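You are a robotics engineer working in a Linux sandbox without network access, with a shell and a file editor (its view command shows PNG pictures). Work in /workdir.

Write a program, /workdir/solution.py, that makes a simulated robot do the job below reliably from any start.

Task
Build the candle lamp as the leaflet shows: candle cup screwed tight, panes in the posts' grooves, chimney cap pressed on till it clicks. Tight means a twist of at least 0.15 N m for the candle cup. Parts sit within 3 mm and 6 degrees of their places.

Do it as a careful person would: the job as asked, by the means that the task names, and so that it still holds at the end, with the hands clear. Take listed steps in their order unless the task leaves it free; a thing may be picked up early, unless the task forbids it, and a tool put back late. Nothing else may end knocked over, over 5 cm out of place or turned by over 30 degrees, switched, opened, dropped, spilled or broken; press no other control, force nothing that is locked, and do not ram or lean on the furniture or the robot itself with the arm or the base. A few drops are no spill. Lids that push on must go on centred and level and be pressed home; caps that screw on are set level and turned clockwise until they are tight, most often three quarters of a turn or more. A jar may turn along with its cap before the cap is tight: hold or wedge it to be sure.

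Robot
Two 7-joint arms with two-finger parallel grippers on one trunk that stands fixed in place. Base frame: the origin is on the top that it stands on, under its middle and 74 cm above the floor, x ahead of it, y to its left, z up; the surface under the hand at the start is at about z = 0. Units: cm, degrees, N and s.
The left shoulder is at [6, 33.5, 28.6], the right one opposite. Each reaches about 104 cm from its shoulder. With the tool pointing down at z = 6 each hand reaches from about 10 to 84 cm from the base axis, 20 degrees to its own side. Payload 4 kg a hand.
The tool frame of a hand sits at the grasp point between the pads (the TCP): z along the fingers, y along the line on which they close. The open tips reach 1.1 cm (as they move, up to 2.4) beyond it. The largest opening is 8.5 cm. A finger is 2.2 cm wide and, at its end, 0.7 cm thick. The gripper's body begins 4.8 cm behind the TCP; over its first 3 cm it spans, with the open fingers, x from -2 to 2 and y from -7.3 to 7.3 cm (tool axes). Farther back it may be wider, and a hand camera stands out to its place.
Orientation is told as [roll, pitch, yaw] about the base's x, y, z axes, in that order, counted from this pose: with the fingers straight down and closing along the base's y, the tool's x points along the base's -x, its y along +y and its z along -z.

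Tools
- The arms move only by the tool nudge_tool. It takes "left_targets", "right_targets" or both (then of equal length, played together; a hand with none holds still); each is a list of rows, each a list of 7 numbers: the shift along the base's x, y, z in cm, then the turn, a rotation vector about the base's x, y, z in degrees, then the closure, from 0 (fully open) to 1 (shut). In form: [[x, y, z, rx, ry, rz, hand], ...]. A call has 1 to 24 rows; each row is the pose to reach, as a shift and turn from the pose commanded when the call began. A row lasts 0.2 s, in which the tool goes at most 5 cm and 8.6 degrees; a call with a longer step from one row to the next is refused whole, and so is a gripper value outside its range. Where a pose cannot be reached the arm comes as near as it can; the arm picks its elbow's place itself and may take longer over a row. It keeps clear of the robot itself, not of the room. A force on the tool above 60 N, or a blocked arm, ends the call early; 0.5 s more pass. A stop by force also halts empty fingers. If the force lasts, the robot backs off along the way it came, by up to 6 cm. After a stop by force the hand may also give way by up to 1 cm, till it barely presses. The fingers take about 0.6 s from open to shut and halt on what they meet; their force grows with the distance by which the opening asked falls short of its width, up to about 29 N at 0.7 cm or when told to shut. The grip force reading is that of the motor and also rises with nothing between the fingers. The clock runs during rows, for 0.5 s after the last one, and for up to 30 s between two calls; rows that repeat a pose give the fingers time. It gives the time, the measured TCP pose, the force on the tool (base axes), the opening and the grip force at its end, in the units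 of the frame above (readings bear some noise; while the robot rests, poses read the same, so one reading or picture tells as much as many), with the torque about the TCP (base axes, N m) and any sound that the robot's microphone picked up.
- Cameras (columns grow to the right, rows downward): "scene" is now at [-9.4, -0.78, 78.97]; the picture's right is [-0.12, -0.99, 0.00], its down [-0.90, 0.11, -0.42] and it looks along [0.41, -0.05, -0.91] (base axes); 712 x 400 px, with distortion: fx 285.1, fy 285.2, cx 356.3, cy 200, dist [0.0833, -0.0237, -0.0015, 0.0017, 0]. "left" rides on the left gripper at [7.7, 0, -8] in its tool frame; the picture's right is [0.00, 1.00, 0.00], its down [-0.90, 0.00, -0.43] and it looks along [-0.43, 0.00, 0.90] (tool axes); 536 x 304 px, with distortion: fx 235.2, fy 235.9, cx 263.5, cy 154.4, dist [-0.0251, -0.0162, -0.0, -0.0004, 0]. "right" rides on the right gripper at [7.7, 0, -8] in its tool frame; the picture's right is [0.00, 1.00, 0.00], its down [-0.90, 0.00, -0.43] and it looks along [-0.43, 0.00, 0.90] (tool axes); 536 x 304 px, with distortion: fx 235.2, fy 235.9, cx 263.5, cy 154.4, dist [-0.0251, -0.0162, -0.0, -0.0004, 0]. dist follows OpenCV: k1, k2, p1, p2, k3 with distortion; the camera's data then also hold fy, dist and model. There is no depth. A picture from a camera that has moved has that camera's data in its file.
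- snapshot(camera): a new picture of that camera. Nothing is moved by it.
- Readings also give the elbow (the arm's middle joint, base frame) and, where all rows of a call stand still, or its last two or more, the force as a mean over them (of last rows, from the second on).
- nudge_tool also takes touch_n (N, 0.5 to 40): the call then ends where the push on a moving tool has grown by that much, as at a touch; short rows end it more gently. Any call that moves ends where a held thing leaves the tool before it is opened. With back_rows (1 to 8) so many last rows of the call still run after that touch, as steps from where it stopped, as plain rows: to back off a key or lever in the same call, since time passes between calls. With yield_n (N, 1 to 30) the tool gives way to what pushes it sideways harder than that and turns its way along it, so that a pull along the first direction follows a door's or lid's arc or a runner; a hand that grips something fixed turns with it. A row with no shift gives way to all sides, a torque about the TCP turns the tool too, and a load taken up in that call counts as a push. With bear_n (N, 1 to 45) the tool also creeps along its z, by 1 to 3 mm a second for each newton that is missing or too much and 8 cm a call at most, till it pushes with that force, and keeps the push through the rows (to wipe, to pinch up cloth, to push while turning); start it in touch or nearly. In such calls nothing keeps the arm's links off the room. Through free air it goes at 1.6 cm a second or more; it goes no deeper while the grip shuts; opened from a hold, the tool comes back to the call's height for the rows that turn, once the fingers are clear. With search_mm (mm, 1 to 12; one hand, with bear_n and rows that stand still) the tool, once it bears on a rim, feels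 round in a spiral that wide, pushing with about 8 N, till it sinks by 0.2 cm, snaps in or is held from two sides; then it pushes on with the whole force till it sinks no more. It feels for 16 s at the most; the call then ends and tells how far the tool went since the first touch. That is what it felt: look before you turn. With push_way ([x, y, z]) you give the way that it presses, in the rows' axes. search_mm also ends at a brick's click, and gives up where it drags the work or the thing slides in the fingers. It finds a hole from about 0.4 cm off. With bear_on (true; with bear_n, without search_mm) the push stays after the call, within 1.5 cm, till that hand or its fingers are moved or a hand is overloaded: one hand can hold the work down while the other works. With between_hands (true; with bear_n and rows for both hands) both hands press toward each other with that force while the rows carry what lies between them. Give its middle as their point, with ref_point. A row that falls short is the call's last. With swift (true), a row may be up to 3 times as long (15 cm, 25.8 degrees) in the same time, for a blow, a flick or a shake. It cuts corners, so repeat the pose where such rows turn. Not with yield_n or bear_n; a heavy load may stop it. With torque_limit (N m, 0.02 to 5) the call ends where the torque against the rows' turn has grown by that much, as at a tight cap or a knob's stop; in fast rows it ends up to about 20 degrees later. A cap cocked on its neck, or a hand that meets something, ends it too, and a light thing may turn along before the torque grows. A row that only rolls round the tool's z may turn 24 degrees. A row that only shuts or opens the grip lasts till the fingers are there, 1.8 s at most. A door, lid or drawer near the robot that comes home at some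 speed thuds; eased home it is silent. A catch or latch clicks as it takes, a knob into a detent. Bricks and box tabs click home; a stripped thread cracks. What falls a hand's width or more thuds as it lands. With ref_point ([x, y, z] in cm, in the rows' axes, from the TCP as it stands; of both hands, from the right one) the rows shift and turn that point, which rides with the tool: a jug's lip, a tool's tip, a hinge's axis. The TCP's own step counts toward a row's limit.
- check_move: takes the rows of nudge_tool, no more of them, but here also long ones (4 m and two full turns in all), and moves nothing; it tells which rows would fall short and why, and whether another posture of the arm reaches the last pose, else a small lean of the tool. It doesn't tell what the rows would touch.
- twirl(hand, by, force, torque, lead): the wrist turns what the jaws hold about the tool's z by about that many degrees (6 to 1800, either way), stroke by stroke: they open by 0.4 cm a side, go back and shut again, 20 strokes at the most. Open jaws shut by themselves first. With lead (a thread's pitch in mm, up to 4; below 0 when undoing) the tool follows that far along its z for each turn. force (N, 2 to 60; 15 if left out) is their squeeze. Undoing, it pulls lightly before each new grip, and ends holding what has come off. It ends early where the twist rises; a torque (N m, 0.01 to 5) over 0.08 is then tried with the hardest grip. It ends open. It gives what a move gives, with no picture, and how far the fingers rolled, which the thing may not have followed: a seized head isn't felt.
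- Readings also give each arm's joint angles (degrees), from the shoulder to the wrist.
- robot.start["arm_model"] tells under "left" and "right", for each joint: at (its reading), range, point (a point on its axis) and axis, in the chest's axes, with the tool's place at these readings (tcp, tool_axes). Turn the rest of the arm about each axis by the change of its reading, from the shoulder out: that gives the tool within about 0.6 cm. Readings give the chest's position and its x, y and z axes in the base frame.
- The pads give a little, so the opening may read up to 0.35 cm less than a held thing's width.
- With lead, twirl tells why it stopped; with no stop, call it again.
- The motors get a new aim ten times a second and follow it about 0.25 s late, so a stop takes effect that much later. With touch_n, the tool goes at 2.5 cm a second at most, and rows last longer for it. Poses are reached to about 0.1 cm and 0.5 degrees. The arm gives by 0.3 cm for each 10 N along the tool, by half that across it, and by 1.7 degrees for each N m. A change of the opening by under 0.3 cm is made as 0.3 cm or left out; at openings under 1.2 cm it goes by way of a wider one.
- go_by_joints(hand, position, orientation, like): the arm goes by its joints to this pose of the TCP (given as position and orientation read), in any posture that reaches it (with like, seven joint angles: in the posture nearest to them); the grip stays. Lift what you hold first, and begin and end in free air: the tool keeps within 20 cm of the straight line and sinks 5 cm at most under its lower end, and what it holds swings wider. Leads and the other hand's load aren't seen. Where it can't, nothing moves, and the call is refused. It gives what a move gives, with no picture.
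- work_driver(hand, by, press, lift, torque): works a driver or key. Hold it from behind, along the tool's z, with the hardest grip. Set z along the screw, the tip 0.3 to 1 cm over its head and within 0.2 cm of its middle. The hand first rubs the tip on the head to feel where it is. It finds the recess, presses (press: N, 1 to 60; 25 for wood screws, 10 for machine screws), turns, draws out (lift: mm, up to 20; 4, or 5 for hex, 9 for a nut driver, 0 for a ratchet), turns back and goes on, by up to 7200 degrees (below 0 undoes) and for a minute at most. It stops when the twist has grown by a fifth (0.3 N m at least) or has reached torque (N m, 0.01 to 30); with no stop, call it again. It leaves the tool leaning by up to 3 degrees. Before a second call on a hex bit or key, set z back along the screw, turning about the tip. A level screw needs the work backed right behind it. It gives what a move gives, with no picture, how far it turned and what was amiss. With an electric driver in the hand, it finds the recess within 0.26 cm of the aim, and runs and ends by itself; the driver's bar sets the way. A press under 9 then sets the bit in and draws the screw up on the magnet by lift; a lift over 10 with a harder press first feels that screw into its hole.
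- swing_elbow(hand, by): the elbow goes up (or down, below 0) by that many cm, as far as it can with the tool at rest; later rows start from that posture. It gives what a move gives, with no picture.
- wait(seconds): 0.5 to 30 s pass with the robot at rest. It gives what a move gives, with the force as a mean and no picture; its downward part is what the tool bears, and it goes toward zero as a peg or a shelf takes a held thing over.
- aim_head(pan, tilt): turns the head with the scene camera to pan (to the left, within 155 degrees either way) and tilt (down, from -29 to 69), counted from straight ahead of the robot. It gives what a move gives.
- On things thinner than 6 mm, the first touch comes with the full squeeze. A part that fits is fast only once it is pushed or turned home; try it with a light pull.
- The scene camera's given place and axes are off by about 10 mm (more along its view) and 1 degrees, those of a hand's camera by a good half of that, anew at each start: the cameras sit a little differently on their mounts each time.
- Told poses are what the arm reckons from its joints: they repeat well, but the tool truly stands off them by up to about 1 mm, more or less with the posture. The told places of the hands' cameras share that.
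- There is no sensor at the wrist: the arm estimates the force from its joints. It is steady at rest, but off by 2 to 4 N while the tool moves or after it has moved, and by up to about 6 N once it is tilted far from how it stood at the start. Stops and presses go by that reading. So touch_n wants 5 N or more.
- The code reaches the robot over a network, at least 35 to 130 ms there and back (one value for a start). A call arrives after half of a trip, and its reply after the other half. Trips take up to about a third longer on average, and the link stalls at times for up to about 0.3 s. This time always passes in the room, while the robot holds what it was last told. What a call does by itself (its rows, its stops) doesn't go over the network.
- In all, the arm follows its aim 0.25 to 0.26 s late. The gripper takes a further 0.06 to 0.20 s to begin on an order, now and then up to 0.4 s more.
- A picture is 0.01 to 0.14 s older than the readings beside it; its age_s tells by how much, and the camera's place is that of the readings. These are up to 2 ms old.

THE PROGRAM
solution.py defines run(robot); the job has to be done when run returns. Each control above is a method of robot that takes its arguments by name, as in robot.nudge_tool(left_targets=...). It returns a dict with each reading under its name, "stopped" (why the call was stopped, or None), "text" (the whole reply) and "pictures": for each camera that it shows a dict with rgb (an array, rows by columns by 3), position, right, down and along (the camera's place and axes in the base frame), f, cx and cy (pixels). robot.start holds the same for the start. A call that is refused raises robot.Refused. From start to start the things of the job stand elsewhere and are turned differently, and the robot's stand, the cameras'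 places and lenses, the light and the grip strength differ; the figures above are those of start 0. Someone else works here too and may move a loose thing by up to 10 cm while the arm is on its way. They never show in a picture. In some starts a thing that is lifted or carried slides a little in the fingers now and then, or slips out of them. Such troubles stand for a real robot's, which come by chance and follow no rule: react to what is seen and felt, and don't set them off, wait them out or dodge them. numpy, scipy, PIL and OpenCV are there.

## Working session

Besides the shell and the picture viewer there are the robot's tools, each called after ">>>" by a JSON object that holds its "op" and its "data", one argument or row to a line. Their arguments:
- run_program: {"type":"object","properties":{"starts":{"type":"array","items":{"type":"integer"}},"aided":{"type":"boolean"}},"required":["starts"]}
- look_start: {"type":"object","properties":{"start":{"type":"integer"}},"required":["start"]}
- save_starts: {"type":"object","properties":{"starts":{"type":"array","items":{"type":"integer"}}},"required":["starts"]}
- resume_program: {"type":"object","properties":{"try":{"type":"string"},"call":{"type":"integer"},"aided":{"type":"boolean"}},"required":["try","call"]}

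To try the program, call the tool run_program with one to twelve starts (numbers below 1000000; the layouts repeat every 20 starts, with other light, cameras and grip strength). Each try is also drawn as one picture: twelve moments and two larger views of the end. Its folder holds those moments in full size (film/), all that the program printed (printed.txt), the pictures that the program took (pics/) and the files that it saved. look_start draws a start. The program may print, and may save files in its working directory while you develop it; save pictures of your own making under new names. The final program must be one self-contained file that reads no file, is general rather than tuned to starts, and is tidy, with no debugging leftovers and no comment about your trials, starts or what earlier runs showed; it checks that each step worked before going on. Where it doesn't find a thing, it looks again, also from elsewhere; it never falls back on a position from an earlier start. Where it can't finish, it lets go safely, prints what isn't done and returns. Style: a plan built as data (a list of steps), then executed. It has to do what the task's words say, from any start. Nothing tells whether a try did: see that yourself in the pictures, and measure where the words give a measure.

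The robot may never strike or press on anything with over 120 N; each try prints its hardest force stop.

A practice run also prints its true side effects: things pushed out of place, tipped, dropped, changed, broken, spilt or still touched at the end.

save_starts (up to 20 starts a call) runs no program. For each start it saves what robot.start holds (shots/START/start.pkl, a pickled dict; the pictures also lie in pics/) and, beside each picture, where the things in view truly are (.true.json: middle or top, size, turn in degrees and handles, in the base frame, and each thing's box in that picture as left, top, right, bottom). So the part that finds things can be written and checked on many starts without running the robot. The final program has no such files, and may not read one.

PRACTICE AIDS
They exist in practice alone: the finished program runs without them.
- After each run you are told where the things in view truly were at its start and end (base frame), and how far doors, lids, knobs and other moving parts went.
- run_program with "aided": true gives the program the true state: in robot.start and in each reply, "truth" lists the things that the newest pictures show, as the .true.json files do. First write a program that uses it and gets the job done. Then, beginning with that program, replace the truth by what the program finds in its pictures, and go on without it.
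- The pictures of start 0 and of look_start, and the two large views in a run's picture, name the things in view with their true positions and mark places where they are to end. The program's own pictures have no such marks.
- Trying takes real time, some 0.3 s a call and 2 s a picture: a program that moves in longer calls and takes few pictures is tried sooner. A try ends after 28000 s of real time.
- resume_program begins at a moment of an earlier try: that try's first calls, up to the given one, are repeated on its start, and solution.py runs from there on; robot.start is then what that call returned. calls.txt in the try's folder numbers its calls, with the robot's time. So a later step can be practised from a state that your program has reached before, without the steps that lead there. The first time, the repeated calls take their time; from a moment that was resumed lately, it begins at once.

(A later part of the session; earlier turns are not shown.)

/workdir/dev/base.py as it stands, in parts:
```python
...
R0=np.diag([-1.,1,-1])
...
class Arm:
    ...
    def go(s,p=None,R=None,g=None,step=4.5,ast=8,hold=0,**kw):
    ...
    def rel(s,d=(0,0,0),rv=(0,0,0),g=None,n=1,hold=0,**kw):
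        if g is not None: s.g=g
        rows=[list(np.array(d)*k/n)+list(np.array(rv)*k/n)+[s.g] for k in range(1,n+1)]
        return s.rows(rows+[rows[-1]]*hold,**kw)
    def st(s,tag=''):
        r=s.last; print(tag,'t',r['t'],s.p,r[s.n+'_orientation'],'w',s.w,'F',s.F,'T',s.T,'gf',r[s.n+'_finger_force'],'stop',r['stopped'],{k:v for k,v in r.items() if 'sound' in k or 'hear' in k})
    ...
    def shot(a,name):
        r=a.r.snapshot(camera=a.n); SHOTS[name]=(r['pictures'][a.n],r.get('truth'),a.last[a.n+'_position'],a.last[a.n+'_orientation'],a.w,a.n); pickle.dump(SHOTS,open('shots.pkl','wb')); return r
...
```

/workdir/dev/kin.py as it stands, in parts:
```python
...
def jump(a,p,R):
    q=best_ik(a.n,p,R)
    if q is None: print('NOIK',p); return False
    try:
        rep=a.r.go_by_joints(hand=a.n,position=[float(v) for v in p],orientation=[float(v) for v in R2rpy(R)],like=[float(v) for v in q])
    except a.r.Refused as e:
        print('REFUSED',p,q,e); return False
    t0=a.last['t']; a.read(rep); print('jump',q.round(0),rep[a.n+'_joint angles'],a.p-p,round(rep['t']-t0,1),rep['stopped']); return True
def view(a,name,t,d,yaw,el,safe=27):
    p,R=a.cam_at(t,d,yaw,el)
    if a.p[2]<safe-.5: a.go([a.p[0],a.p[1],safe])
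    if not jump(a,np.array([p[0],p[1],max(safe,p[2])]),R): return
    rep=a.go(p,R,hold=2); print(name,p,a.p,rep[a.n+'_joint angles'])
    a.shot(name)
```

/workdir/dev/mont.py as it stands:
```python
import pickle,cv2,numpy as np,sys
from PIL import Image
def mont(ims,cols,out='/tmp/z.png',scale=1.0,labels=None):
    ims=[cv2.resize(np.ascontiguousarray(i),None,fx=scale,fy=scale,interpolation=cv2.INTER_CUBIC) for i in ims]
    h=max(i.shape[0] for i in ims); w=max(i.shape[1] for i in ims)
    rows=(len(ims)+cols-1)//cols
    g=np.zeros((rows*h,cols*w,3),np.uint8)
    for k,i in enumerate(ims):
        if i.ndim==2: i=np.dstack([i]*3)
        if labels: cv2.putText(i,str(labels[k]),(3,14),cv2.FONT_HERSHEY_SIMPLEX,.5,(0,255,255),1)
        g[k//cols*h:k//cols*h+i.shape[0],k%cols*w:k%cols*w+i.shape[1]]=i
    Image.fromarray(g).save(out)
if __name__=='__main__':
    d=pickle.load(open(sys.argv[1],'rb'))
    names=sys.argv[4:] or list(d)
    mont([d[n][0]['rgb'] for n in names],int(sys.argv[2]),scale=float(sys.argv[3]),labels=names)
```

```bash
cd /workdir; grep -E "^(lfoot|post|pane|cup|dish|cand|roof|frame|cap|   NEW|SHORT|left hand|jump|NOIK|REF|STOP)" runs/006_start1/printed.txt | cut -c1-200 | head -48; python3 - <<'E'
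import pickle
d=pickle.load(open('/workdir/runs/006_start1/shots.pkl','rb'))
for k,v in d.items():
    print(k,[(t['name'][:10],t['centre']) for t in v[1] if 'cup' in t['name'] or 'holder' in t['name']])
E
python3 dev/mont.py runs/006_start1/shots.pkl 3 1.2 post0 post1 post2 post3 post4 post5 post6 post7 cup0 cup1 cup2 cap1
```

```text
jump [-90.   7. -68.  95.   7.  82.  21.] [-89.9, 11.5, -70.2, 93.7, 10.7, 82.3, 18.7] [-0.03 -0.04  0.01] 6.7 None
jump [ 31.  26. -20.  83.  -3.  82. 131.] [29.7, 26.2, -20.3, 83.5, -3.0, 81.9, 131.8] [-0.01  0.04  0.  ] 21.4 None
   NEWKEY 'left_mean force' [0.09, -1.47, -2.05]
   NEWKEY 'right_mean force' [0.04, 0.03, 2.64]
   NEWKEY "left joints allow a turn about the tool's z of" [100.0, -360.0]
lfoot0 [32.36  0.6   6.02] [32.36  0.57  6.01] [31.6, 42.9, -17.8, 99.4, 1.3, 50.1, 133.1]
jump [ -9.   9. -58. 111.  -3.  53.  43.] [-6.8, 9.7, -55.4, 110.0, -3.0, 52.8, 44.2] [ 0.03  0.   -0.02] 5.2 None
lfoot1 [29.5   3.46  6.02] [29.48  3.45  6.06] [20.9, 32.9, -28.3, 129.4, 21.2, 10.6, 25.8]
jump [ 34.  12. -42. 106.  26.  64. -87.] [36.7, 11.7, -38.4, 105.6, 25.0, 63.1, -85.1] [-0.02 -0.04  0.01] 7.2 None
lfoot2 [26.64  0.6   6.02] [26.63  0.66  6.  ] [52.8, 33.6, -21.8, 124.1, 57.1, 32.1, -122.0]
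jump [ 34.  26. -20.  82.  -1.  83. -42.] [32.6, 26.5, -20.3, 82.7, -0.6, 83.2, -41.9] [-0.02  0.03 -0.01] 3.0 None
lfoot3 [31.57  0.23  9.98] [31.6   0.24  9.99] [34.0, 38.6, -18.0, 97.5, 2.5, 56.4, -40.6]
jump [  61.   30.  -18.   81.   25.   91. -143.] [61.1, 29.4, -17.6, 81.5, 25.2, 90.4, -142.1] [ 0.02 -0.01 -0.05] 5.9 None
lfoot4 [27.74 -2.45 16.46] [27.69 -2.41 16.51] [62.5, 35.9, -15.4, 91.5, 27.3, 75.1, -148.8]
jump [117.  -8.  54. 118.   7.  67. 115.] [116.1, -11.4, 52.8, 119.9, 10.1, 67.2, 112.2] [ 0.    0.05 -0.02] 14.4 None
post0 [20.74 12.5  17.33] [20.78 12.43 17.4 ] [111.5, 5.7, 63.2, 132.1, -7.2, 45.8, 136.5]
jump [  3.  14. -35. 106.  -8.  83. 144.] [2.8, 15.1, -34.3, 105.3, -6.7, 82.8, 144.3] [ 0.05  0.03 -0.06] 5.8 None
post1 [24.01 14.5  16.96] [23.95 14.46 17.01] [5.4, 24.8, -33.1, 115.3, -2.8, 64.0, 143.4]
jump [132. -13.  27. 129.  31.  72.  63.] [125.9, -14.0, 23.1, 130.1, 30.7, 71.9, 64.2] [ 0.03 -0.03  0.04] 6.3 None
post2 [16.54 14.   18.49] [16.54 14.06 18.4 ] [122.4, -2.4, 24.9, 142.3, 34.8, 49.0, 57.0]
jump [  8.   9. -54. 109.  15.  79.  23.] [8.8, 10.3, -51.9, 108.6, 15.4, 78.4, 23.9] [ 0.02 -0.01  0.01] 5.7 None
post3 [25.   14.46 18.41] [24.95 14.45 18.42] [15.3, 19.3, -48.6, 118.6, 23.2, 64.0, 12.9]
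jump [107. -12.  31. 128.  36.  60. -94.] [99.3, -12.6, 25.9, 129.6, 35.4, 59.2, -91.5] [ 0.03  0.03 -0.01] 6.6 None
post4 [26.99 14.5  16.96] [26.92 14.49 16.95] [93.9, 2.2, 27.8, 142.9, 44.7, 32.5, -103.9]
jump [ 11.  17. -28.  97.   1.  81. -29.] [11.3, 17.6, -26.6, 96.7, 1.2, 80.3, -28.2] [ 0.02  0.01 -0.06] 4.8 None
post5 [32.6  13.19 19.04] [32.53 13.16 19.12] [12.9, 23.1, -25.4, 105.3, 3.4, 66.5, -29.4]
jump [ 89. -11.  32. 122.   7.  68. -60.] [87.1, -13.1, 31.1, 123.4, 7.3, 67.8, -59.4] [-0.03 -0.01  0.01] 4.1 None
post6 [20.56 16.7  17.33] [20.6  16.73 17.27] [84.0, -1.4, 36.0, 136.6, 1.3, 44.6, -48.9]
jump [ 27. -16.  20. 132. -23.  62.  92.] [27.0, -17.2, 21.3, 132.7, -22.0, 62.2, 93.5] [-0.04  0.03  0.03] 8.5 None
post7 [23.1  20.21 16.46] [23.21 20.18 16.47] [-103.2, -13.1, -85.8, 145.1, -46.3, 55.7, 142.5]
jump [ 54.  27. -19.  79.   9.  75. 106.] [53.0, 27.3, -20.8, 79.7, 9.9, 74.7, 105.7] [ 0.04 -0.01 -0.04] 6.4 None
pane0 [ 25.58 -11.3   15.64] [ 25.55 -11.27  15.66] [54.1, 33.8, -18.5, 91.2, 11.8, 57.2, 103.8]
jump [ 22.  15. -33. 104. -10.  43.  44.] [21.4, 15.8, -33.0, 104.0, -10.1, 42.9, 44.4] [-0.04 -0.03  0.06] 3.9 None
pane1 [31.   -7.79 15.96] [31.06 -7.7  15.96] [24.3, 26.4, -31.1, 114.8, -7.0, 22.4, 45.8]
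jump [ 58.  40. -14.  57.  12.  93.  20.] [57.9, 40.0, -13.8, 57.5, 12.2, 92.5, 20.1] [ 0.   -0.   -0.06] 3.3 None
pane2 [ 31.   -13.85  17.77] [ 30.97 -13.81  17.84] [57.3, 43.1, -13.7, 68.7, 13.1, 78.1, 18.2]
jump [ 41.  50. -12.  37.  -2. 102. -50.] [41.3, 49.6, -9.3, 39.0, -3.7, 101.3, -48.3] [0.01 0.06 0.  ] 4.3 None
pane3 [ 43.57 -11.3   17.04] [ 43.58 -11.31  17.07] [39.9, 52.2, -11.1, 52.4, -1.8, 85.8, -47.1]
jump [ 39.  38. -15.  61.   9.  83.  38.] [37.8, 37.7, -16.3, 61.1, 10.0, 82.5, 37.7] [0.03 0.04 0.02] 5.3 None
cup0 [45.1  -7.27  5.29] [45.3  -6.89  5.03] [36.5, 51.6, -14.2, 77.3, 10.9, 54.6, 37.6]
jump [ 22.  27. -20.  85. -11.  55.  57.] [21.0, 27.3, -20.6, 84.4, -10.9, 55.8, 57.0] [0.   0.05 0.  ] 2.2 None
cup1 [45.1  -6.18  4.59] [45.07 -6.2   4.55] [20.2, 46.9, -22.0, 100.3, -9.7, 21.7, 64.7]
jump [ 52.  57. -11.  26.  21. 114.  37.] [51.1, 55.7, -10.5, 27.8, 20.3, 112.7, 37.0] [ 0.02 -0.02  0.07] 4.4 None
SHORT [45.1  -9.56  6.93] [45.39 -9.83  9.05] , 18.2, 86.4, 32.5]
cup2 [45.1  -9.56  6.93] [45.39 -9.83  9.05] [47.2, 61.2, -12.4, 49.4, 18.2, 86.4, 32.5]
SHORT [45.39 -9.83 27.  ] [45.07 -9.56 24.76] orce: 0.1
jump [-33.  10. -48. 106.   8.  67.  72.] [-31.8, 11.3, -45.6, 104.7, 8.7, 67.8, 73.7] [-0.02  0.    0.08] 4.4 None
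roof0 [39.9  28.85  9.54] [39.88 28.79  9.5 ] [-18.4, 28.7, -33.8, 122.4, 27.0, 36.1, 55.5]
lfoot0 [('candle cup', [45.1, -9.6, 1.5]), ('pane holde', [31.5, -11.3, 1.4])]
lfoot1 [('candle cup', [45.1, -9.6, 1.5]), ('post holde', [25.7, 14.7, 1.2])]
lfoot2 [('candle cup', [45.1, -9.6, 1.5]), ('pane holde', [31.5, -11.3, 1.4])]
lfoot3 [('candle cup', [45.1, -9.6, 1.5]), ('pane holde', [31.5, -11.3, 1.4])]
lfoot4 [('candle cup', [45.1, -9.6, 1.5]), ('pane holde', [31.5, -11.3, 1.4])]
post0 [('candle cup', [45.1, -9.6, 1.5]), ('post holde', [25.7, 14.7, 1.2])]
post1 [('candle cup', [45.1, -9.6, 1.5]), ('post holde', [25.7, 14.7, 1.2])]
post2 [('candle cup', [45.1, -9.6, 1.5]), ('post holde', [25.7, 14.7, 1.2])]
post3 [('candle cup', [45.1, -9.6, 1.5]), ('post holde', [25.7, 14.7, 1.2])]
post4 [('candle cup', [45.1, -9.6, 1.5]), ('post holde', [25.7, 14.7, 1.2])]
post5 [('candle cup', [45.1, -9.6, 1.5]), ('post holde', [25.7, 14.7, 1.2])]
post6 [('candle cup', [45.1, -9.6, 1.5]), ('post holde', [25.7, 14.7, 1.2])]
post7 [('candle cup', [45.1, -9.6, 1.5]), ('post holde', [25.7, 14.7, 1.2])]
pane0 [('candle cup', [45.1, -9.6, 1.5]), ('pane holde', [31.5, -11.3, 1.4])]
pane1 [('candle cup', [45.1, -9.6, 1.5]), ('pane holde', [31.5, -11.3, 1.4])]
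pane2 [('candle cup', [45.1, -9.6, 1.5]), ('pane holde', [31.5, -11.3, 1.4])]
pane3 [('candle cup', [45.1, -9.6, 1.5])]
cup0 [('candle cup', [43.6, -18.8, 1.5])]
cup1 [('candle cup', [43.6, -18.8, 1.5])]
cup2 [('candle cup', [43.6, -18.8, 1.5])]
roof0 [('candle cup', [43.6, -18.8, 1.5])]
roof1 [('candle cup', [43.6, -18.8, 1.5])]
roof2 [('candle cup', [43.6, -18.8, 1.5])]
roof3 [('candle cup', [43.6, -18.8, 1.5])]
cap0 [('candle cup', [43.6, -18.8, 1.5]), ('post holde', [25.7, 14.7, 1.2])]
cap1 [('candle cup', [43.6, -18.8, 1.5]), ('post holde', [25.7, 14.7, 1.2])]
```

View /tmp/z.png

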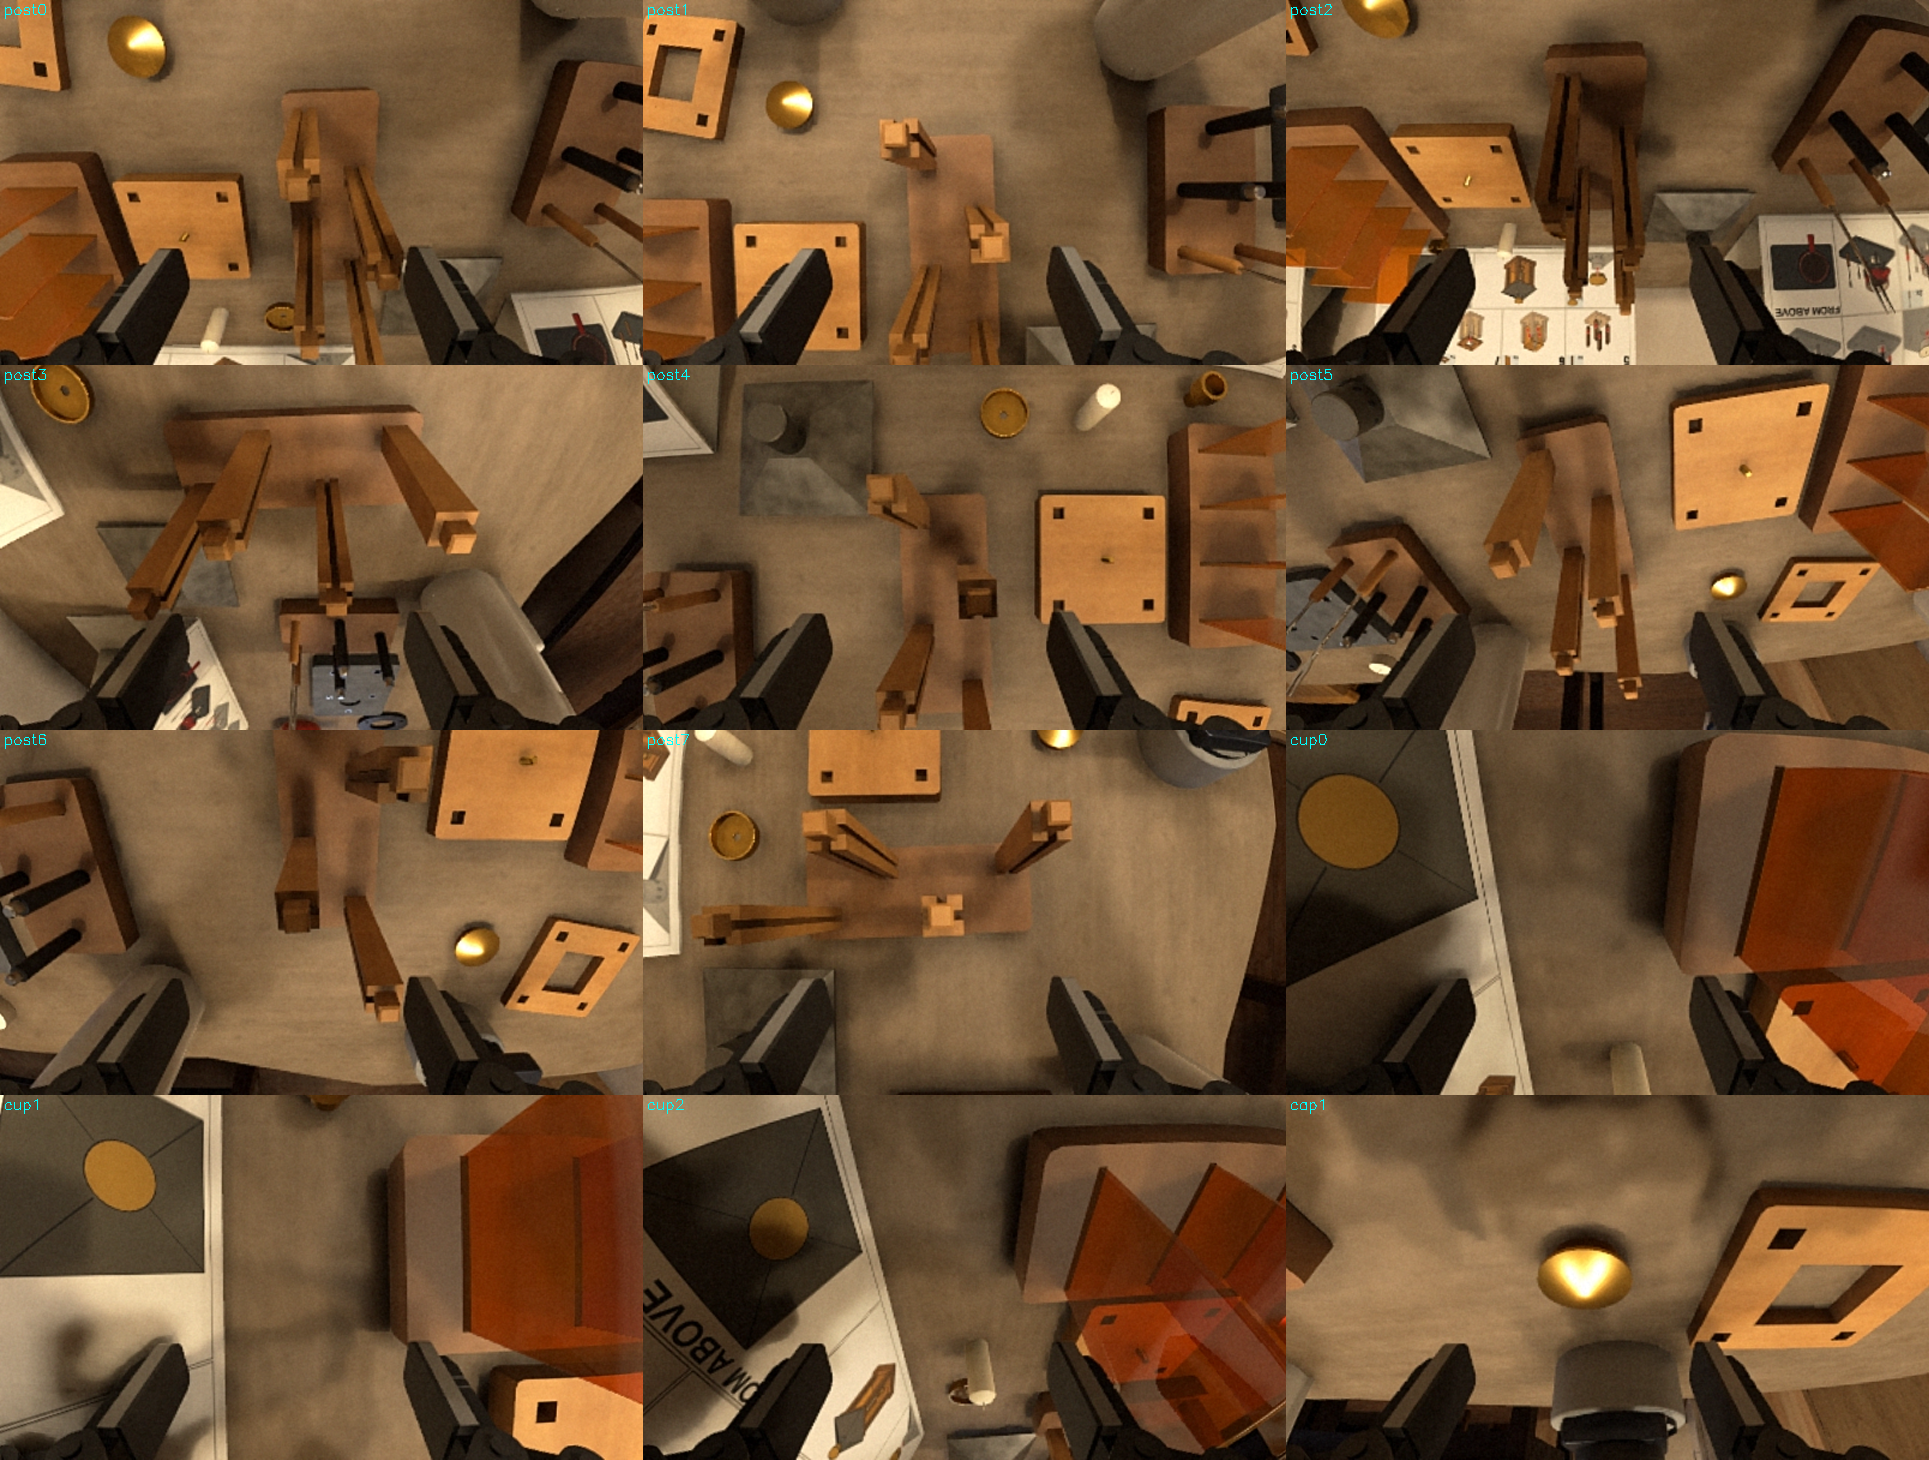

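```bash
cd /workdir/dev; cat > vis0.py <<'E'
import numpy as np, cv2, pickle
from scipy.spatial.transform import Rotation as Rot
from scipy.optimize import least_squares
np.set_printoptions(precision=3,suppress=True,linewidth=200)
def Rz(a): return Rot.from_euler('z',a,degrees=True).as_matrix()
class View:
    def __init__(s,pic):
        s.rgb=pic['rgb']; s.C0=np.array(pic['position'],float); M=np.array([pic['right'],pic['down'],pic['along']],float).T
        u,_,vt=np.linalg.svd(M); s.R0=u@vt; s.pic=pic; s.set(np.zeros(6))
        s.im=s.rgb.astype(np.float32)
    def set(s,c):
        s.C=s.C0+s.R0@c[:3]; s.R=s.R0@Rot.from_rotvec(c[3:],degrees=True).as_matrix()
    def proj(s,P):
        q=(np.asarray(P,float)-s.C)@s.R; x=q[...,0]/q[...,2]; y=q[...,1]/q[...,2]; p=s.pic; k1,k2,p1,p2,k3=p['dist']
        r=x*x+y*y; f=1+r*(k1+r*(k2+r*k3))
        return np.stack([p['f']*(x*f+2*p1*x*y+p2*(r+2*x*x))+p['cx'],p['fy']*(y*f+p1*(r+2*y*y)+2*p2*x*y)+p['cy']],-1)
    def sample(s,uv):
        sh=uv.shape[:-1]; m=uv.reshape(-1,sh[-1],2).astype(np.float32)
        return cv2.remap(s.im,m[...,0],m[...,1],cv2.INTER_CUBIC).reshape(*sh,3)
    def plane(s,o,ex,ey,w,h,res):
        a=np.arange(-w/2,w/2,res);b=np.arange(-h/2,h/2,res)
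        P=np.array(o)+a[None,:,None]*np.array(ex)+b[:,None,None]*np.array(ey)
        return s.sample(s.proj(P)).clip(0,255).astype(np.uint8)
def seg(a,b,n,t=.12):
    a=np.array(a,float);b=np.array(b,float);k=np.linspace(t,1-t,n)[:,None]
    return np.hstack([a+(b-a)*k,np.tile((b-a)/np.linalg.norm(b-a),(n,1))])
def square(cx,cy,h,z,n,t=.15):
    c=[(cx+h,cy+h,z),(cx-h,cy+h,z),(cx-h,cy-h,z),(cx+h,cy-h,z)]
    return np.vstack([seg(c[i],c[(i+1)%4],n,t) for i in range(4)])
def circle(r,z,n):
    a=np.arange(n)*2*np.pi/n
    return np.c_[r*np.cos(a),r*np.sin(a),np.full(n,z),-np.sin(a),np.cos(a),0*a]
def place(E,x,y,yaw,z=0):
    R=Rz(yaw); return np.hstack([E[:,:3]@R.T+[x,y,z],E[:,3:]@R.T])
def find(v,E,k):
    uv=v.proj(E[:,:3]); t=v.proj(E[:,:3]+.01*E[:,3:])-uv; t/=np.linalg.norm(t,axis=1)[:,None]; n=np.c_[-t[:,1],t[:,0]]
    s=np.arange(-k-1,k+1.01,.25)
    pr=sum(v.sample(uv[:,None]+s[None,:,None]*n[:,None]+d*t[:,None]) for d in (-1,0,1))/3
    g=np.linalg.norm(pr[:,4:]-pr[:,:-4],axis=2); s=s[2:-2]
    i=(g*np.exp(-.5*(s/(k*1.0))**2))[:,1:-1].argmax(1)+1; r=np.arange(len(g))
    for _ in range(2):
        i=np.clip(i+(g[r,i+1]>g[r,i]).astype(int)-(g[r,i-1]>g[r,i]),1,g.shape[1]-2)
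    a,b,c=g[r,i-1],g[r,i],g[r,i+1]; d=s[i]+.25*np.clip(.5*(a-c)/np.minimum(a-2*b+c,-1e-6),-1,1)
    ok=(b>6)&(uv[:,0]>5)&(uv[:,0]<530)&(uv[:,1]>5)&(uv[:,1]<298)
    return uv+d[:,None]*n,n,ok
def fit(views,model,x0,sig,ks=(8,5,3,2,1.5,1.5)):
    x=np.array(x0,float); x0=x.copy(); sig=np.array(sig,float)
    for k in ks:
        ob=[]
        for v in views: E=model(x,v); ob.append(find(v,E,k))
        def res(x):
            out=[]
            for v,(uv,n,ok) in zip(views,ob):
                E=model(x,v); out.append((((v.proj(E[:,:3])-uv)*n).sum(1))[ok])
            return np.concatenate(out+[(x-x0)/sig*.3])
        r=least_squares(res,x,loss='cauchy',f_scale=max(.3,k/5),diff_step=None); x=r.x
    print('med res',np.median(np.abs(r.fun)),len(r.fun))
    return x
def draw(v,E,scale=4,pad=15):
    uv=v.proj(E[:,:3]); lo=np.maximum(uv.min(0)-pad,0).astype(int); hi=(uv.max(0)+pad).astype(int)
    im=cv2.resize(np.ascontiguousarray(v.rgb[lo[1]:hi[1],lo[0]:hi[0]]),None,fx=scale,fy=scale,interpolation=cv2.INTER_CUBIC)
    for p in uv: cv2.circle(im,tuple(((p-lo+.5)*scale*16-8).astype(int)),12,(0,255,255),-1,cv2.LINE_AA,4)
    return im
E
cat > g1.py <<'E'
from vis0 import *
from mont import mont
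for run,names in (('006_start1',[f'lfoot{i}' for i in range(5)]),('005_start1',['foot0','foot1','foot2','foot3','pane1'])):
    d=pickle.load(open(f'../runs/{run}/shots.pkl','rb'))
    V=[View(d[n][0]) for n in names]
    def model(x,v):
        v.set(x[:6]); X,Y,yaw,z,h,p,hh=x[6:]
        E=np.vstack([square(0,0,h,z,14)]+[square(a*p,b*p,hh,z,3,.25) for a in(-1,1) for b in (-1,1)])
        return place(E,X,Y,yaw)
    x=fit(V,model,[0]*6+[29.5,.6,0,2,5.7,4.1,.5],[1]*3+[2]*3+[1,1,3,.5,.2,.3,.2],ks=(12,8,5,3,2,1.5,1.5))
    print(x)
mont([draw(v,model(x,v),2) for v in V],3)
E
python3 g1.py
```

```text
med res 0.4360896942232514 383
[ -1.27    0.364   0.764   0.428   5.125 -18.026  29.431   0.633  18.83    2.036   5.672   4.088   0.471]
med res 0.21092362714362145 530
[ 0.046 -0.127 -1.236  0.259  0.004 -0.229 29.508  0.62  -0.198  2.133  5.76   4.136  0.508]
```

View /tmp/z.png

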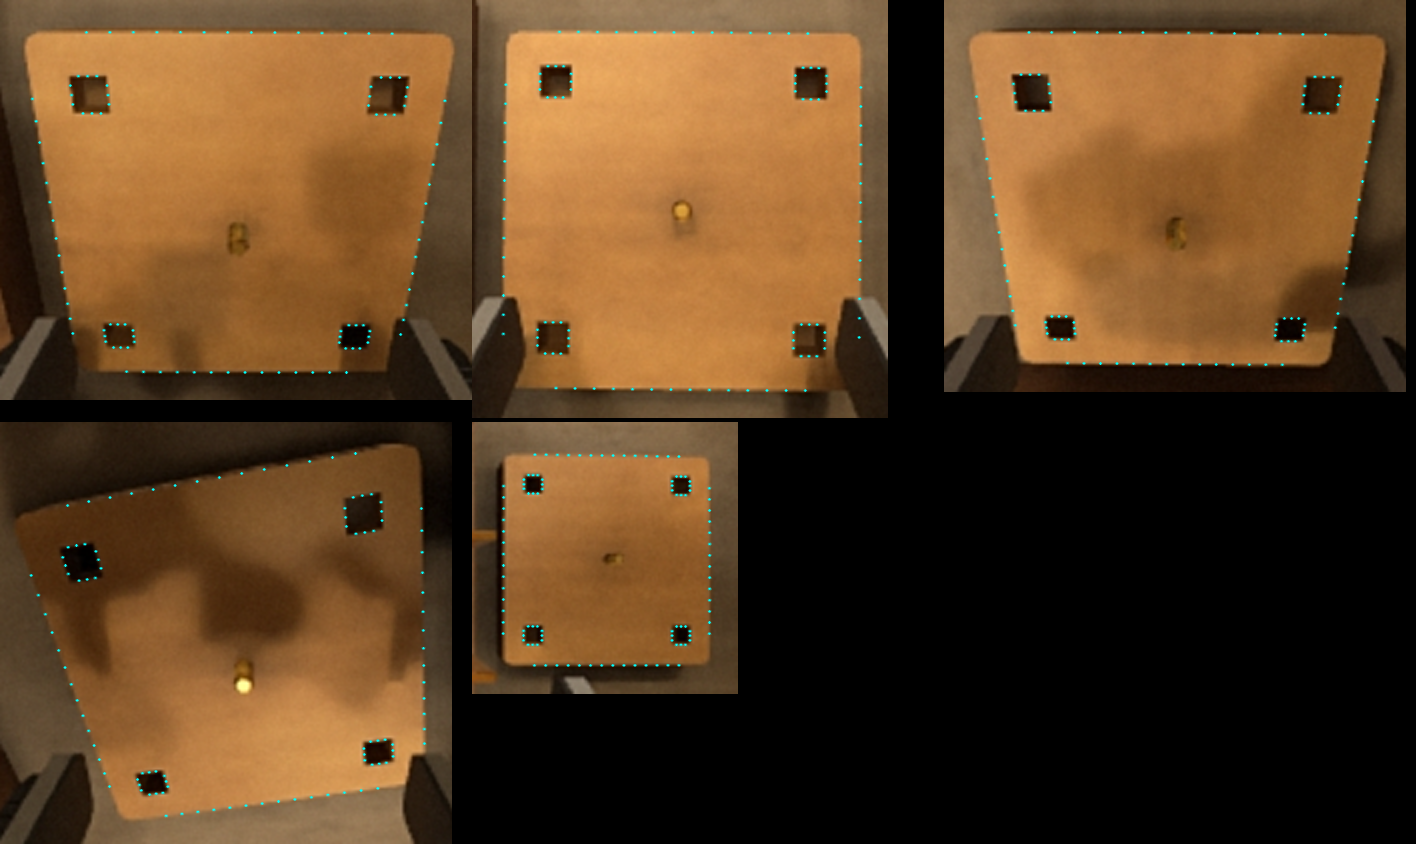

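```bash
cd /workdir/dev; cat > g2.py <<'E'
from vis0 import *
from mont import mont
CAL={}
D={}
for run,names in (('006_start1',[f'lfoot{i}' for i in range(5)]+['post4','post5']),('005_start1',['foot0','foot1','foot2','foot3','pane1','g0.8'])):
    d=pickle.load(open(f'../runs/{run}/shots.pkl','rb'))
    V=[View(d[n][0]) for n in names]
    def model(x,v):
        v.set(x[:6]); X,Y,yaw,z,h,p,hh=x[6:]
        E=np.vstack([square(0,0,h,z,14)]+[square(a*p,b*p,hh,z,3,.25) for a in(-1,1) for b in (-1,1)])
        return place(E,X,Y,yaw)
    x=fit(V,model,[0]*6+[29.5,.6,0,2.1,5.7,4.1,.5],[.3]*3+[.2]*3+[.1,.1,.02,.3,.001,.3,.2],ks=(14,12,8,5,3,2,1.5,1.5))
    print(x); CAL[run]=x[:6]
    for n in d:
        v=View(d[n][0]); v.set(x[:6]); D[('L' if run[2]=='6' else 'R')+n]=v
pickle.dump(D,open('views1.pkl','wb'))
E
python3 g2.py
cat > g3.py <<'E'
from vis0 import *
from mont import mont
D=pickle.load(open('views1.pkl','rb'))
def grid(im,w,h,res,step=.5,oy=0):
    im=im.copy(); o=im.copy()
    for k in np.arange(-20,20.01,step):
        c=(0,255,255) if abs(k-round(k))<.01 else (0,120,255)
        u=int(round((k+w/2)/res)); cv2.line(o,(u,0),(u,9999),c,1)
        u=int(round((k+h/2)/res)); cv2.line(o,(0,u),(9999,u),c,1)
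    return cv2.addWeighted(im,.8,o,.2,0)
def top(n,x,y,z,yaw,w,res): 
    R=Rz(yaw); return grid(D[n].plane([x,y,z],R[:,0],-R[:,1],w,w,res),w,w,res)
def side(n,x,y,z,w,h,res,yaw=None):
    v=D[n]; 
    if yaw is None: yaw=np.degrees(np.arctan2(y-v.C[1],x-v.C[0]))
    R=Rz(yaw); return grid(v.plane([x,y,z],-R[:,1],[0,0,-1],w,h,res),w,h,res)
if __name__=='__main__':
  mont([top('Lpost7',23.1,16.7,14,2,4,.01),top('Lpost7',23.1,16.7,15,2,4,.01),top('Lpost1',23.1,16.7,14,2,4,.01),top('Lpost4',28.2,12.8,14,2,4,.01),
     side('Lpost3',23.1,15.8,14,4,4,.01,92),side('Lpost3',23.1,16.25,14,4,4,.01,92),side('Lpost3',23.1,15.8,3,4,4,.01,92),side('Lpost2',17.3,12.5,14,4,4,.01,2),
     top('Rdish0',43.1,9.2,.9,0,6,.015),top('Rdish0',43.1,9.2,.2,0,6,.015),side('Rfoot0',29.5,.6,3,4,4,.01),side('Lpost5',29.5,.6,3,4,4,.01)],4)
E
python3 g3.py
```

```text
med res 0.19915268102637754 736
[ 0.74  -0.136  0.642 -0.565  0.509  0.513 29.445  0.639 -0.348  2.017  5.722  4.111  0.506]
med res 0.23524989417867026 634
[-0.019 -0.178 -1.067  0.073  0.237 -0.375 29.506  0.617 -0.008  2.131  5.7    4.093  0.5  ]
```

View /tmp/z.png

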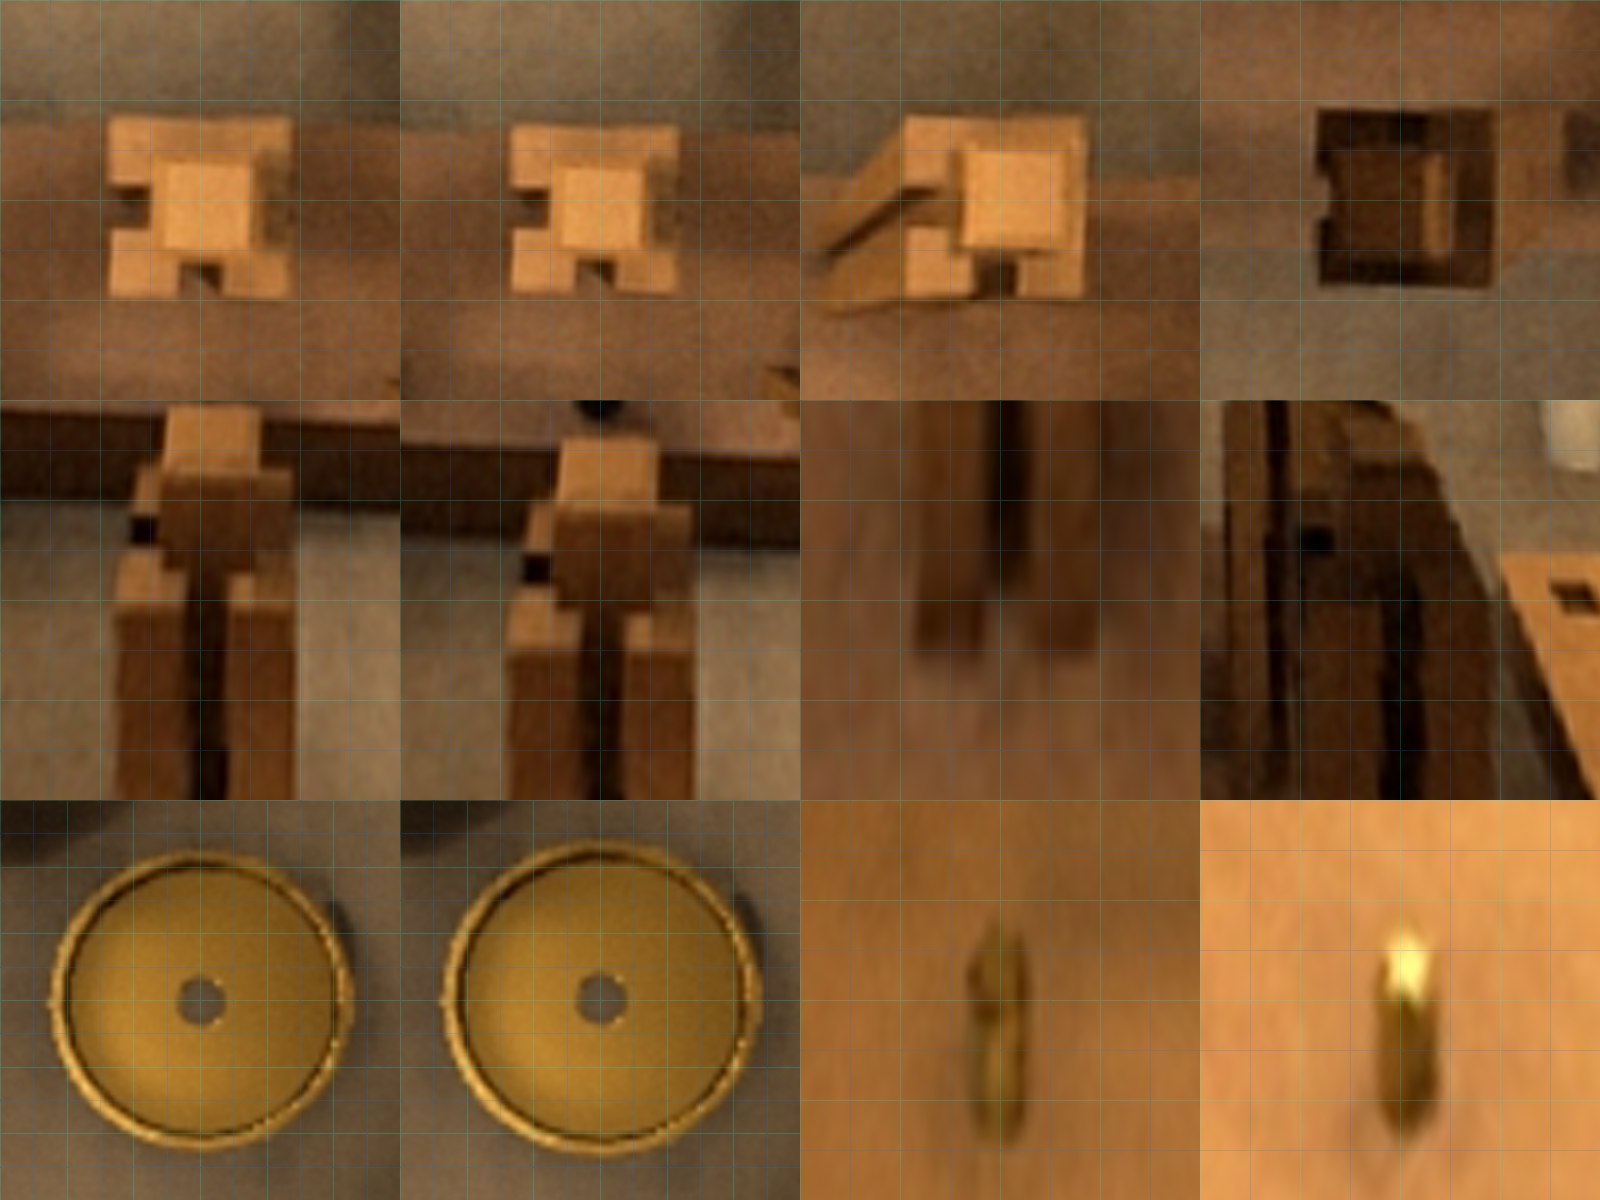

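```bash
cd /workdir/dev && cat > hlp.py <<'E'
def tip(w): return -3.27+np.sqrt(5.712**2-(w/2-.49)**2)
def G(w): return float(np.clip(1-w/8.5,0,1))
def tr(a,name,i=0):
    t=[x for x in a.last['truth'] if name in x['name']]
    return t[i] if len(t)>i else None
def ptr(a,*names):
    for x in a.last['truth']:
        if any(n in x['name'] for n in names): print('     ',x['name'],x['centre'],x['yaw'],x['tilt'],x['foot_top_z'],{k:v for k,v in x.items() if k not in('name','centre','yaw','tilt','foot_top_z','size')})
def extra(rep):
    skip=('t:','left_','right_','chest','head','left joints','right joints')
    e=[l for l in rep['text'].split('\n') if not l.startswith(skip)]
    if e: print('    >>',e)
def fine(a,p,R,n=3):
    for k in range(n):
        a.go(p,R)
        e=a.p-p; r=Rot.from_matrix(a.R@R.T).as_rotvec(degrees=True)
        if np.abs(e).max()<.03 and np.abs(r).max()<.12: break
    print('   fine',k,e,r)
def hover(a,xy,yaw,z=28):
    if a.p[2]<z-1: a.go([a.p[0],a.p[1],z])
    return jump(a,np.array([xy[0],xy[1],z]),Rz(yaw)@R0)
def slide(a,xy,yaw,z):
    R=Rz(yaw)@R0
    a.go([a.p[0],a.p[1],z]); a.go([xy[0],xy[1],z],R)
def pick(a,xy,ztcp,yaw,w,name):
    R=Rz(yaw)@R0
    hover(a,xy,yaw); a.go([xy[0],xy[1],ztcp+6],R,g=G(w+1.6)); a.shot(name+'_pre')
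    fine(a,np.array([xy[0],xy[1],ztcp]),R); a.st('at')
    rep=a.rel(g=1.0); a.st('grip'); extra(rep)
    rep=a.rel((0,0,5),n=2); a.st('lift'); extra(rep); a.shot(name+'_held')
E
cat > t1.py <<'E'
def run(robot):
    L=Arm(robot,'left'); A=Arm(robot,'right')
    jump(L,np.array([30,50,35.]),Rz(180)@R0)
    F=tr(A,'foot')['centre'][:2]; d=tr(A,'dish')['centre'][:2]; c=tr(A,'cup')['centre'][:2]
    pick(A,d,.12+tip(4.5),0,4.5,'dish'); ptr(A,'dish')
    slide(A,F,0,8); fine(A,np.array(F+[6.2]),R0); A.shot('dish_over'); A.st()
    rep=A.rel((0,0,-2.2),n=11,touch_n=6); A.st('down'); extra(rep)
    rep=A.rel(bear_n=8,search_mm=4,hold=2); A.st('search'); extra(rep)
    A.rel(g=G(5.7)); A.rel((0,0,6),n=2); A.shot('dish_on'); ptr(A,'dish','foot')
    view(A,'cupa',c+[2],13,0,64.5); view(A,'cupb',c+[2],13,0,89);view(A,'cupc',c+[2],13,-60,45)
    c=tr(A,'cup')['centre'][:2]
    pick(A,c,1.3+tip(2.6),-20,2.7,'cup'); ptr(A,'cup')
    slide(A,F,0,18); fine(A,np.array(F+[7.6]),R0); A.shot('cup_over'); A.st()
    rep=A.rel((0,0,-1.8),n=12,touch_n=6); A.st('down'); extra(rep)
    rep=A.rel(bear_n=8,search_mm=4,hold=2); A.st('search'); extra(rep); A.shot('cup_on');ptr(A,'cup','foot')
E
cat base.py kin.py hlp.py t1.py > ../solution.py
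```

```text
(no output)
```

>>> {"op": "run_program", "data": {
  "starts": [3],
  "aided": true
}}

```text
start 3: the program ran to its end; ended at 102 s after 52 calls; force stops 1, the hardest at 60 N; side effects: lamp cup is still touched; picture: runs/007_start3/film.png
truly, at the start (base frame, cm): lamp foot middle [29.5, -8.0, 1.7], turned -90.0 degrees; drip dish middle [41.3, -7.8, 0.5], turned 45.0 degrees; lamp candle middle [14.7, 7.8, 2.5], turned 40.0 degrees; grooved post middle [20.4, 1.6, 8.2], turned 92.0 degrees; grooved post middle [25.3, 5.7, 8.2], turned -178.0 degrees; grooved post middle [30.4, 1.9, 8.2], turned 92.0 degrees; grooved post middle [35.3, 6.0, 8.2], turned 92.0 degrees; amber pane middle [23.2, -22.4, 6.9], turned -93.0 degrees; amber pane middle [28.4, -22.6, 6.9], turned -93.0 degrees; amber pane middle [33.2, -22.9, 6.9], turned -93.0 degrees; amber pane middle [38.2, -23.1, 6.9], turned -93.0 degrees; lamp top frame middle [24.3, -36.0, 0.6], turned -176.0 degrees; lamp roof middle [49.3, 17.5, 3.3], turned -86.0 degrees; candle cup middle [14.6, -13.1, 1.5], turned 79.0 degrees; chimney cap middle [1.9, -15.2, 1.1], turned 82.0 degrees; lamp leaflet middle [57.4, -13.9, 13.3], turned -87.0 degrees
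truly, at the end (base frame, cm): lamp foot middle [29.1, -8.2, 1.7], turned -91.0 degrees; drip dish middle [29.2, -8.2, 2.5], turned 45.0 degrees; lamp candle middle [14.7, 7.8, 2.5], turned 40.0 degrees; grooved post middle [20.4, 1.6, 8.2], turned 92.0 degrees; grooved post middle [25.3, 5.7, 8.2], turned -178.0 degrees; grooved post middle [30.4, 1.9, 8.2], turned 92.0 degrees; grooved post middle [35.3, 6.0, 8.2], turned 92.0 degrees; amber pane middle [23.2, -22.4, 6.9], turned -93.0 degrees; amber pane middle [28.4, -22.6, 6.9], turned -93.0 degrees; amber pane middle [33.2, -22.9, 6.9], turned -93.0 degrees; amber pane middle [38.2, -23.1, 6.9], turned -93.0 degrees; lamp top frame middle [24.3, -36.0, 0.6], turned -176.0 degrees; lamp roof middle [49.3, 17.5, 3.3], turned -86.0 degrees; candle cup middle [29.1, -8.2, 4.0], turned 105.0 degrees; chimney cap middle [1.9, -15.2, 1.1], turned 82.0 degrees; post holder middle [27.9, 3.8, 1.2], turned -88.0 degrees
o far: 1, the hardest at 60 N
SHORT [ 14.6  -13.1    3.68] [ 14.75 -12.76   4.5 ] ht_contact_force: [-1.6, 0.3, 1.2]
right_wrist_torque: [-0.17, -0.32, 0.18]
right_grip_width: 4.29
right_finger_force: 0.1
right_joint angles: [18.0, 65.0, -85.9, 145.1, 77.5, 67.6, 0.3]
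right_elbow: [42.41, -22.29, 46.91]
right hand out of reach, approached as far as the arm can: row 1 (row 1: joint 4 at its end (1 is at the shoulder); short by 0.9 cm and 1.0 degrees)
right joints allow a turn about the tool's z of: [200.0, -180.0]
chest position: [-0.0, 0.0, 28.6]
chest axes: [[1.0, 0.0, 0.0], [0.0, 1.0, 0.0], [0.0, 0.0, 1.0]]
head pan, tilt: [-8.8, 65.3]
stops so far: 1, the hardest at 60 N
   fine 2 [0.15 0.34 0.82] [-0.6   0.11 -0.1 ]
at t 86.1 [ 14.75 -12.76   4.5 ] [-0.6, -0.1, -20.1] w 4.29 F [-1.6  0.3  1.2] T [-0.17 -0.32  0.18] gf 0.1 stop None {}
grip t 87.3 [ 14.75 -12.77   4.5 ] [-0.6, -0.1, -20.1] w 2.62 F [-1.6  0.4  1.4] T [-0.14 -0.32  0.17] gf 22.4 stop None {}
    >> ['stops so far: 1, the hardest at 60 N']
lift t 88.3 [ 14.76 -12.78   9.57] [-0.6, -0.1, -20.1] w 2.62 F [-1.   1.4 -0.2] T [-0.3  -0.21  0.07] gf 22.8 stop None {}
    >> ['stops so far: 1, the hardest at 60 N']
      candle cup [14.7, -12.8, 6.6] 81.0 2 [5.0, 8.1] {}
   fine 2 [0.01 0.03 0.04] [-0.2  0.   0. ]
 t 94.0 [29.51 -7.97  7.64] [-0.2, 0.0, 0.0] w 2.59 F [-1.3  1.6  5.4] T [-0.04 -0.02  0.27] gf 22.4 stop None {}
down t 95.2 [29.47 -8.08  7.63] [-0.4, 0.0, 0.0] w 2.59 F [-0.4  0.9  3.2] T [-0.15  0.13  0.21] gf 23.1 stop stopped in row 3 (right hand): the force on the tool changed by as much as was asked; the commanded pose now lies on the row's line, as far along as the tool got {}
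    >> ['stops so far: 1, the hardest at 60 N', "stopped in row 3 (right hand): the force on the tool changed by as much as was asked; the commanded pose now lies on the row's line, as far along as the tool got"]
search t 101.4 [29.13 -8.23  6.75] [-0.2, -0.1, -0.2] w 2.59 F [-1.3  1.5  2.1] T [-0.27 -0.14  0.15] gf 22.6 stop stopped in row 3 (right hand): it sank and bears again, or is held from two sides; the commanded pose is now the measured one {}
    >> ['the right tool went since the first touch: [-0.41, -0.13, -0.87]', 'stops so far: 1, the hardest at 60 N', 'stopped in row 3 (right hand): it sank and bears again, or is held from two sides; the commanded pose is now the measured one']
      lamp foot [29.1, -8.2, 1.7] -91.0 0 [0.0, 3.3] {}
      candle cup [29.1, -8.2, 4.0] 105.0 0 [2.5, 5.5] {}
```

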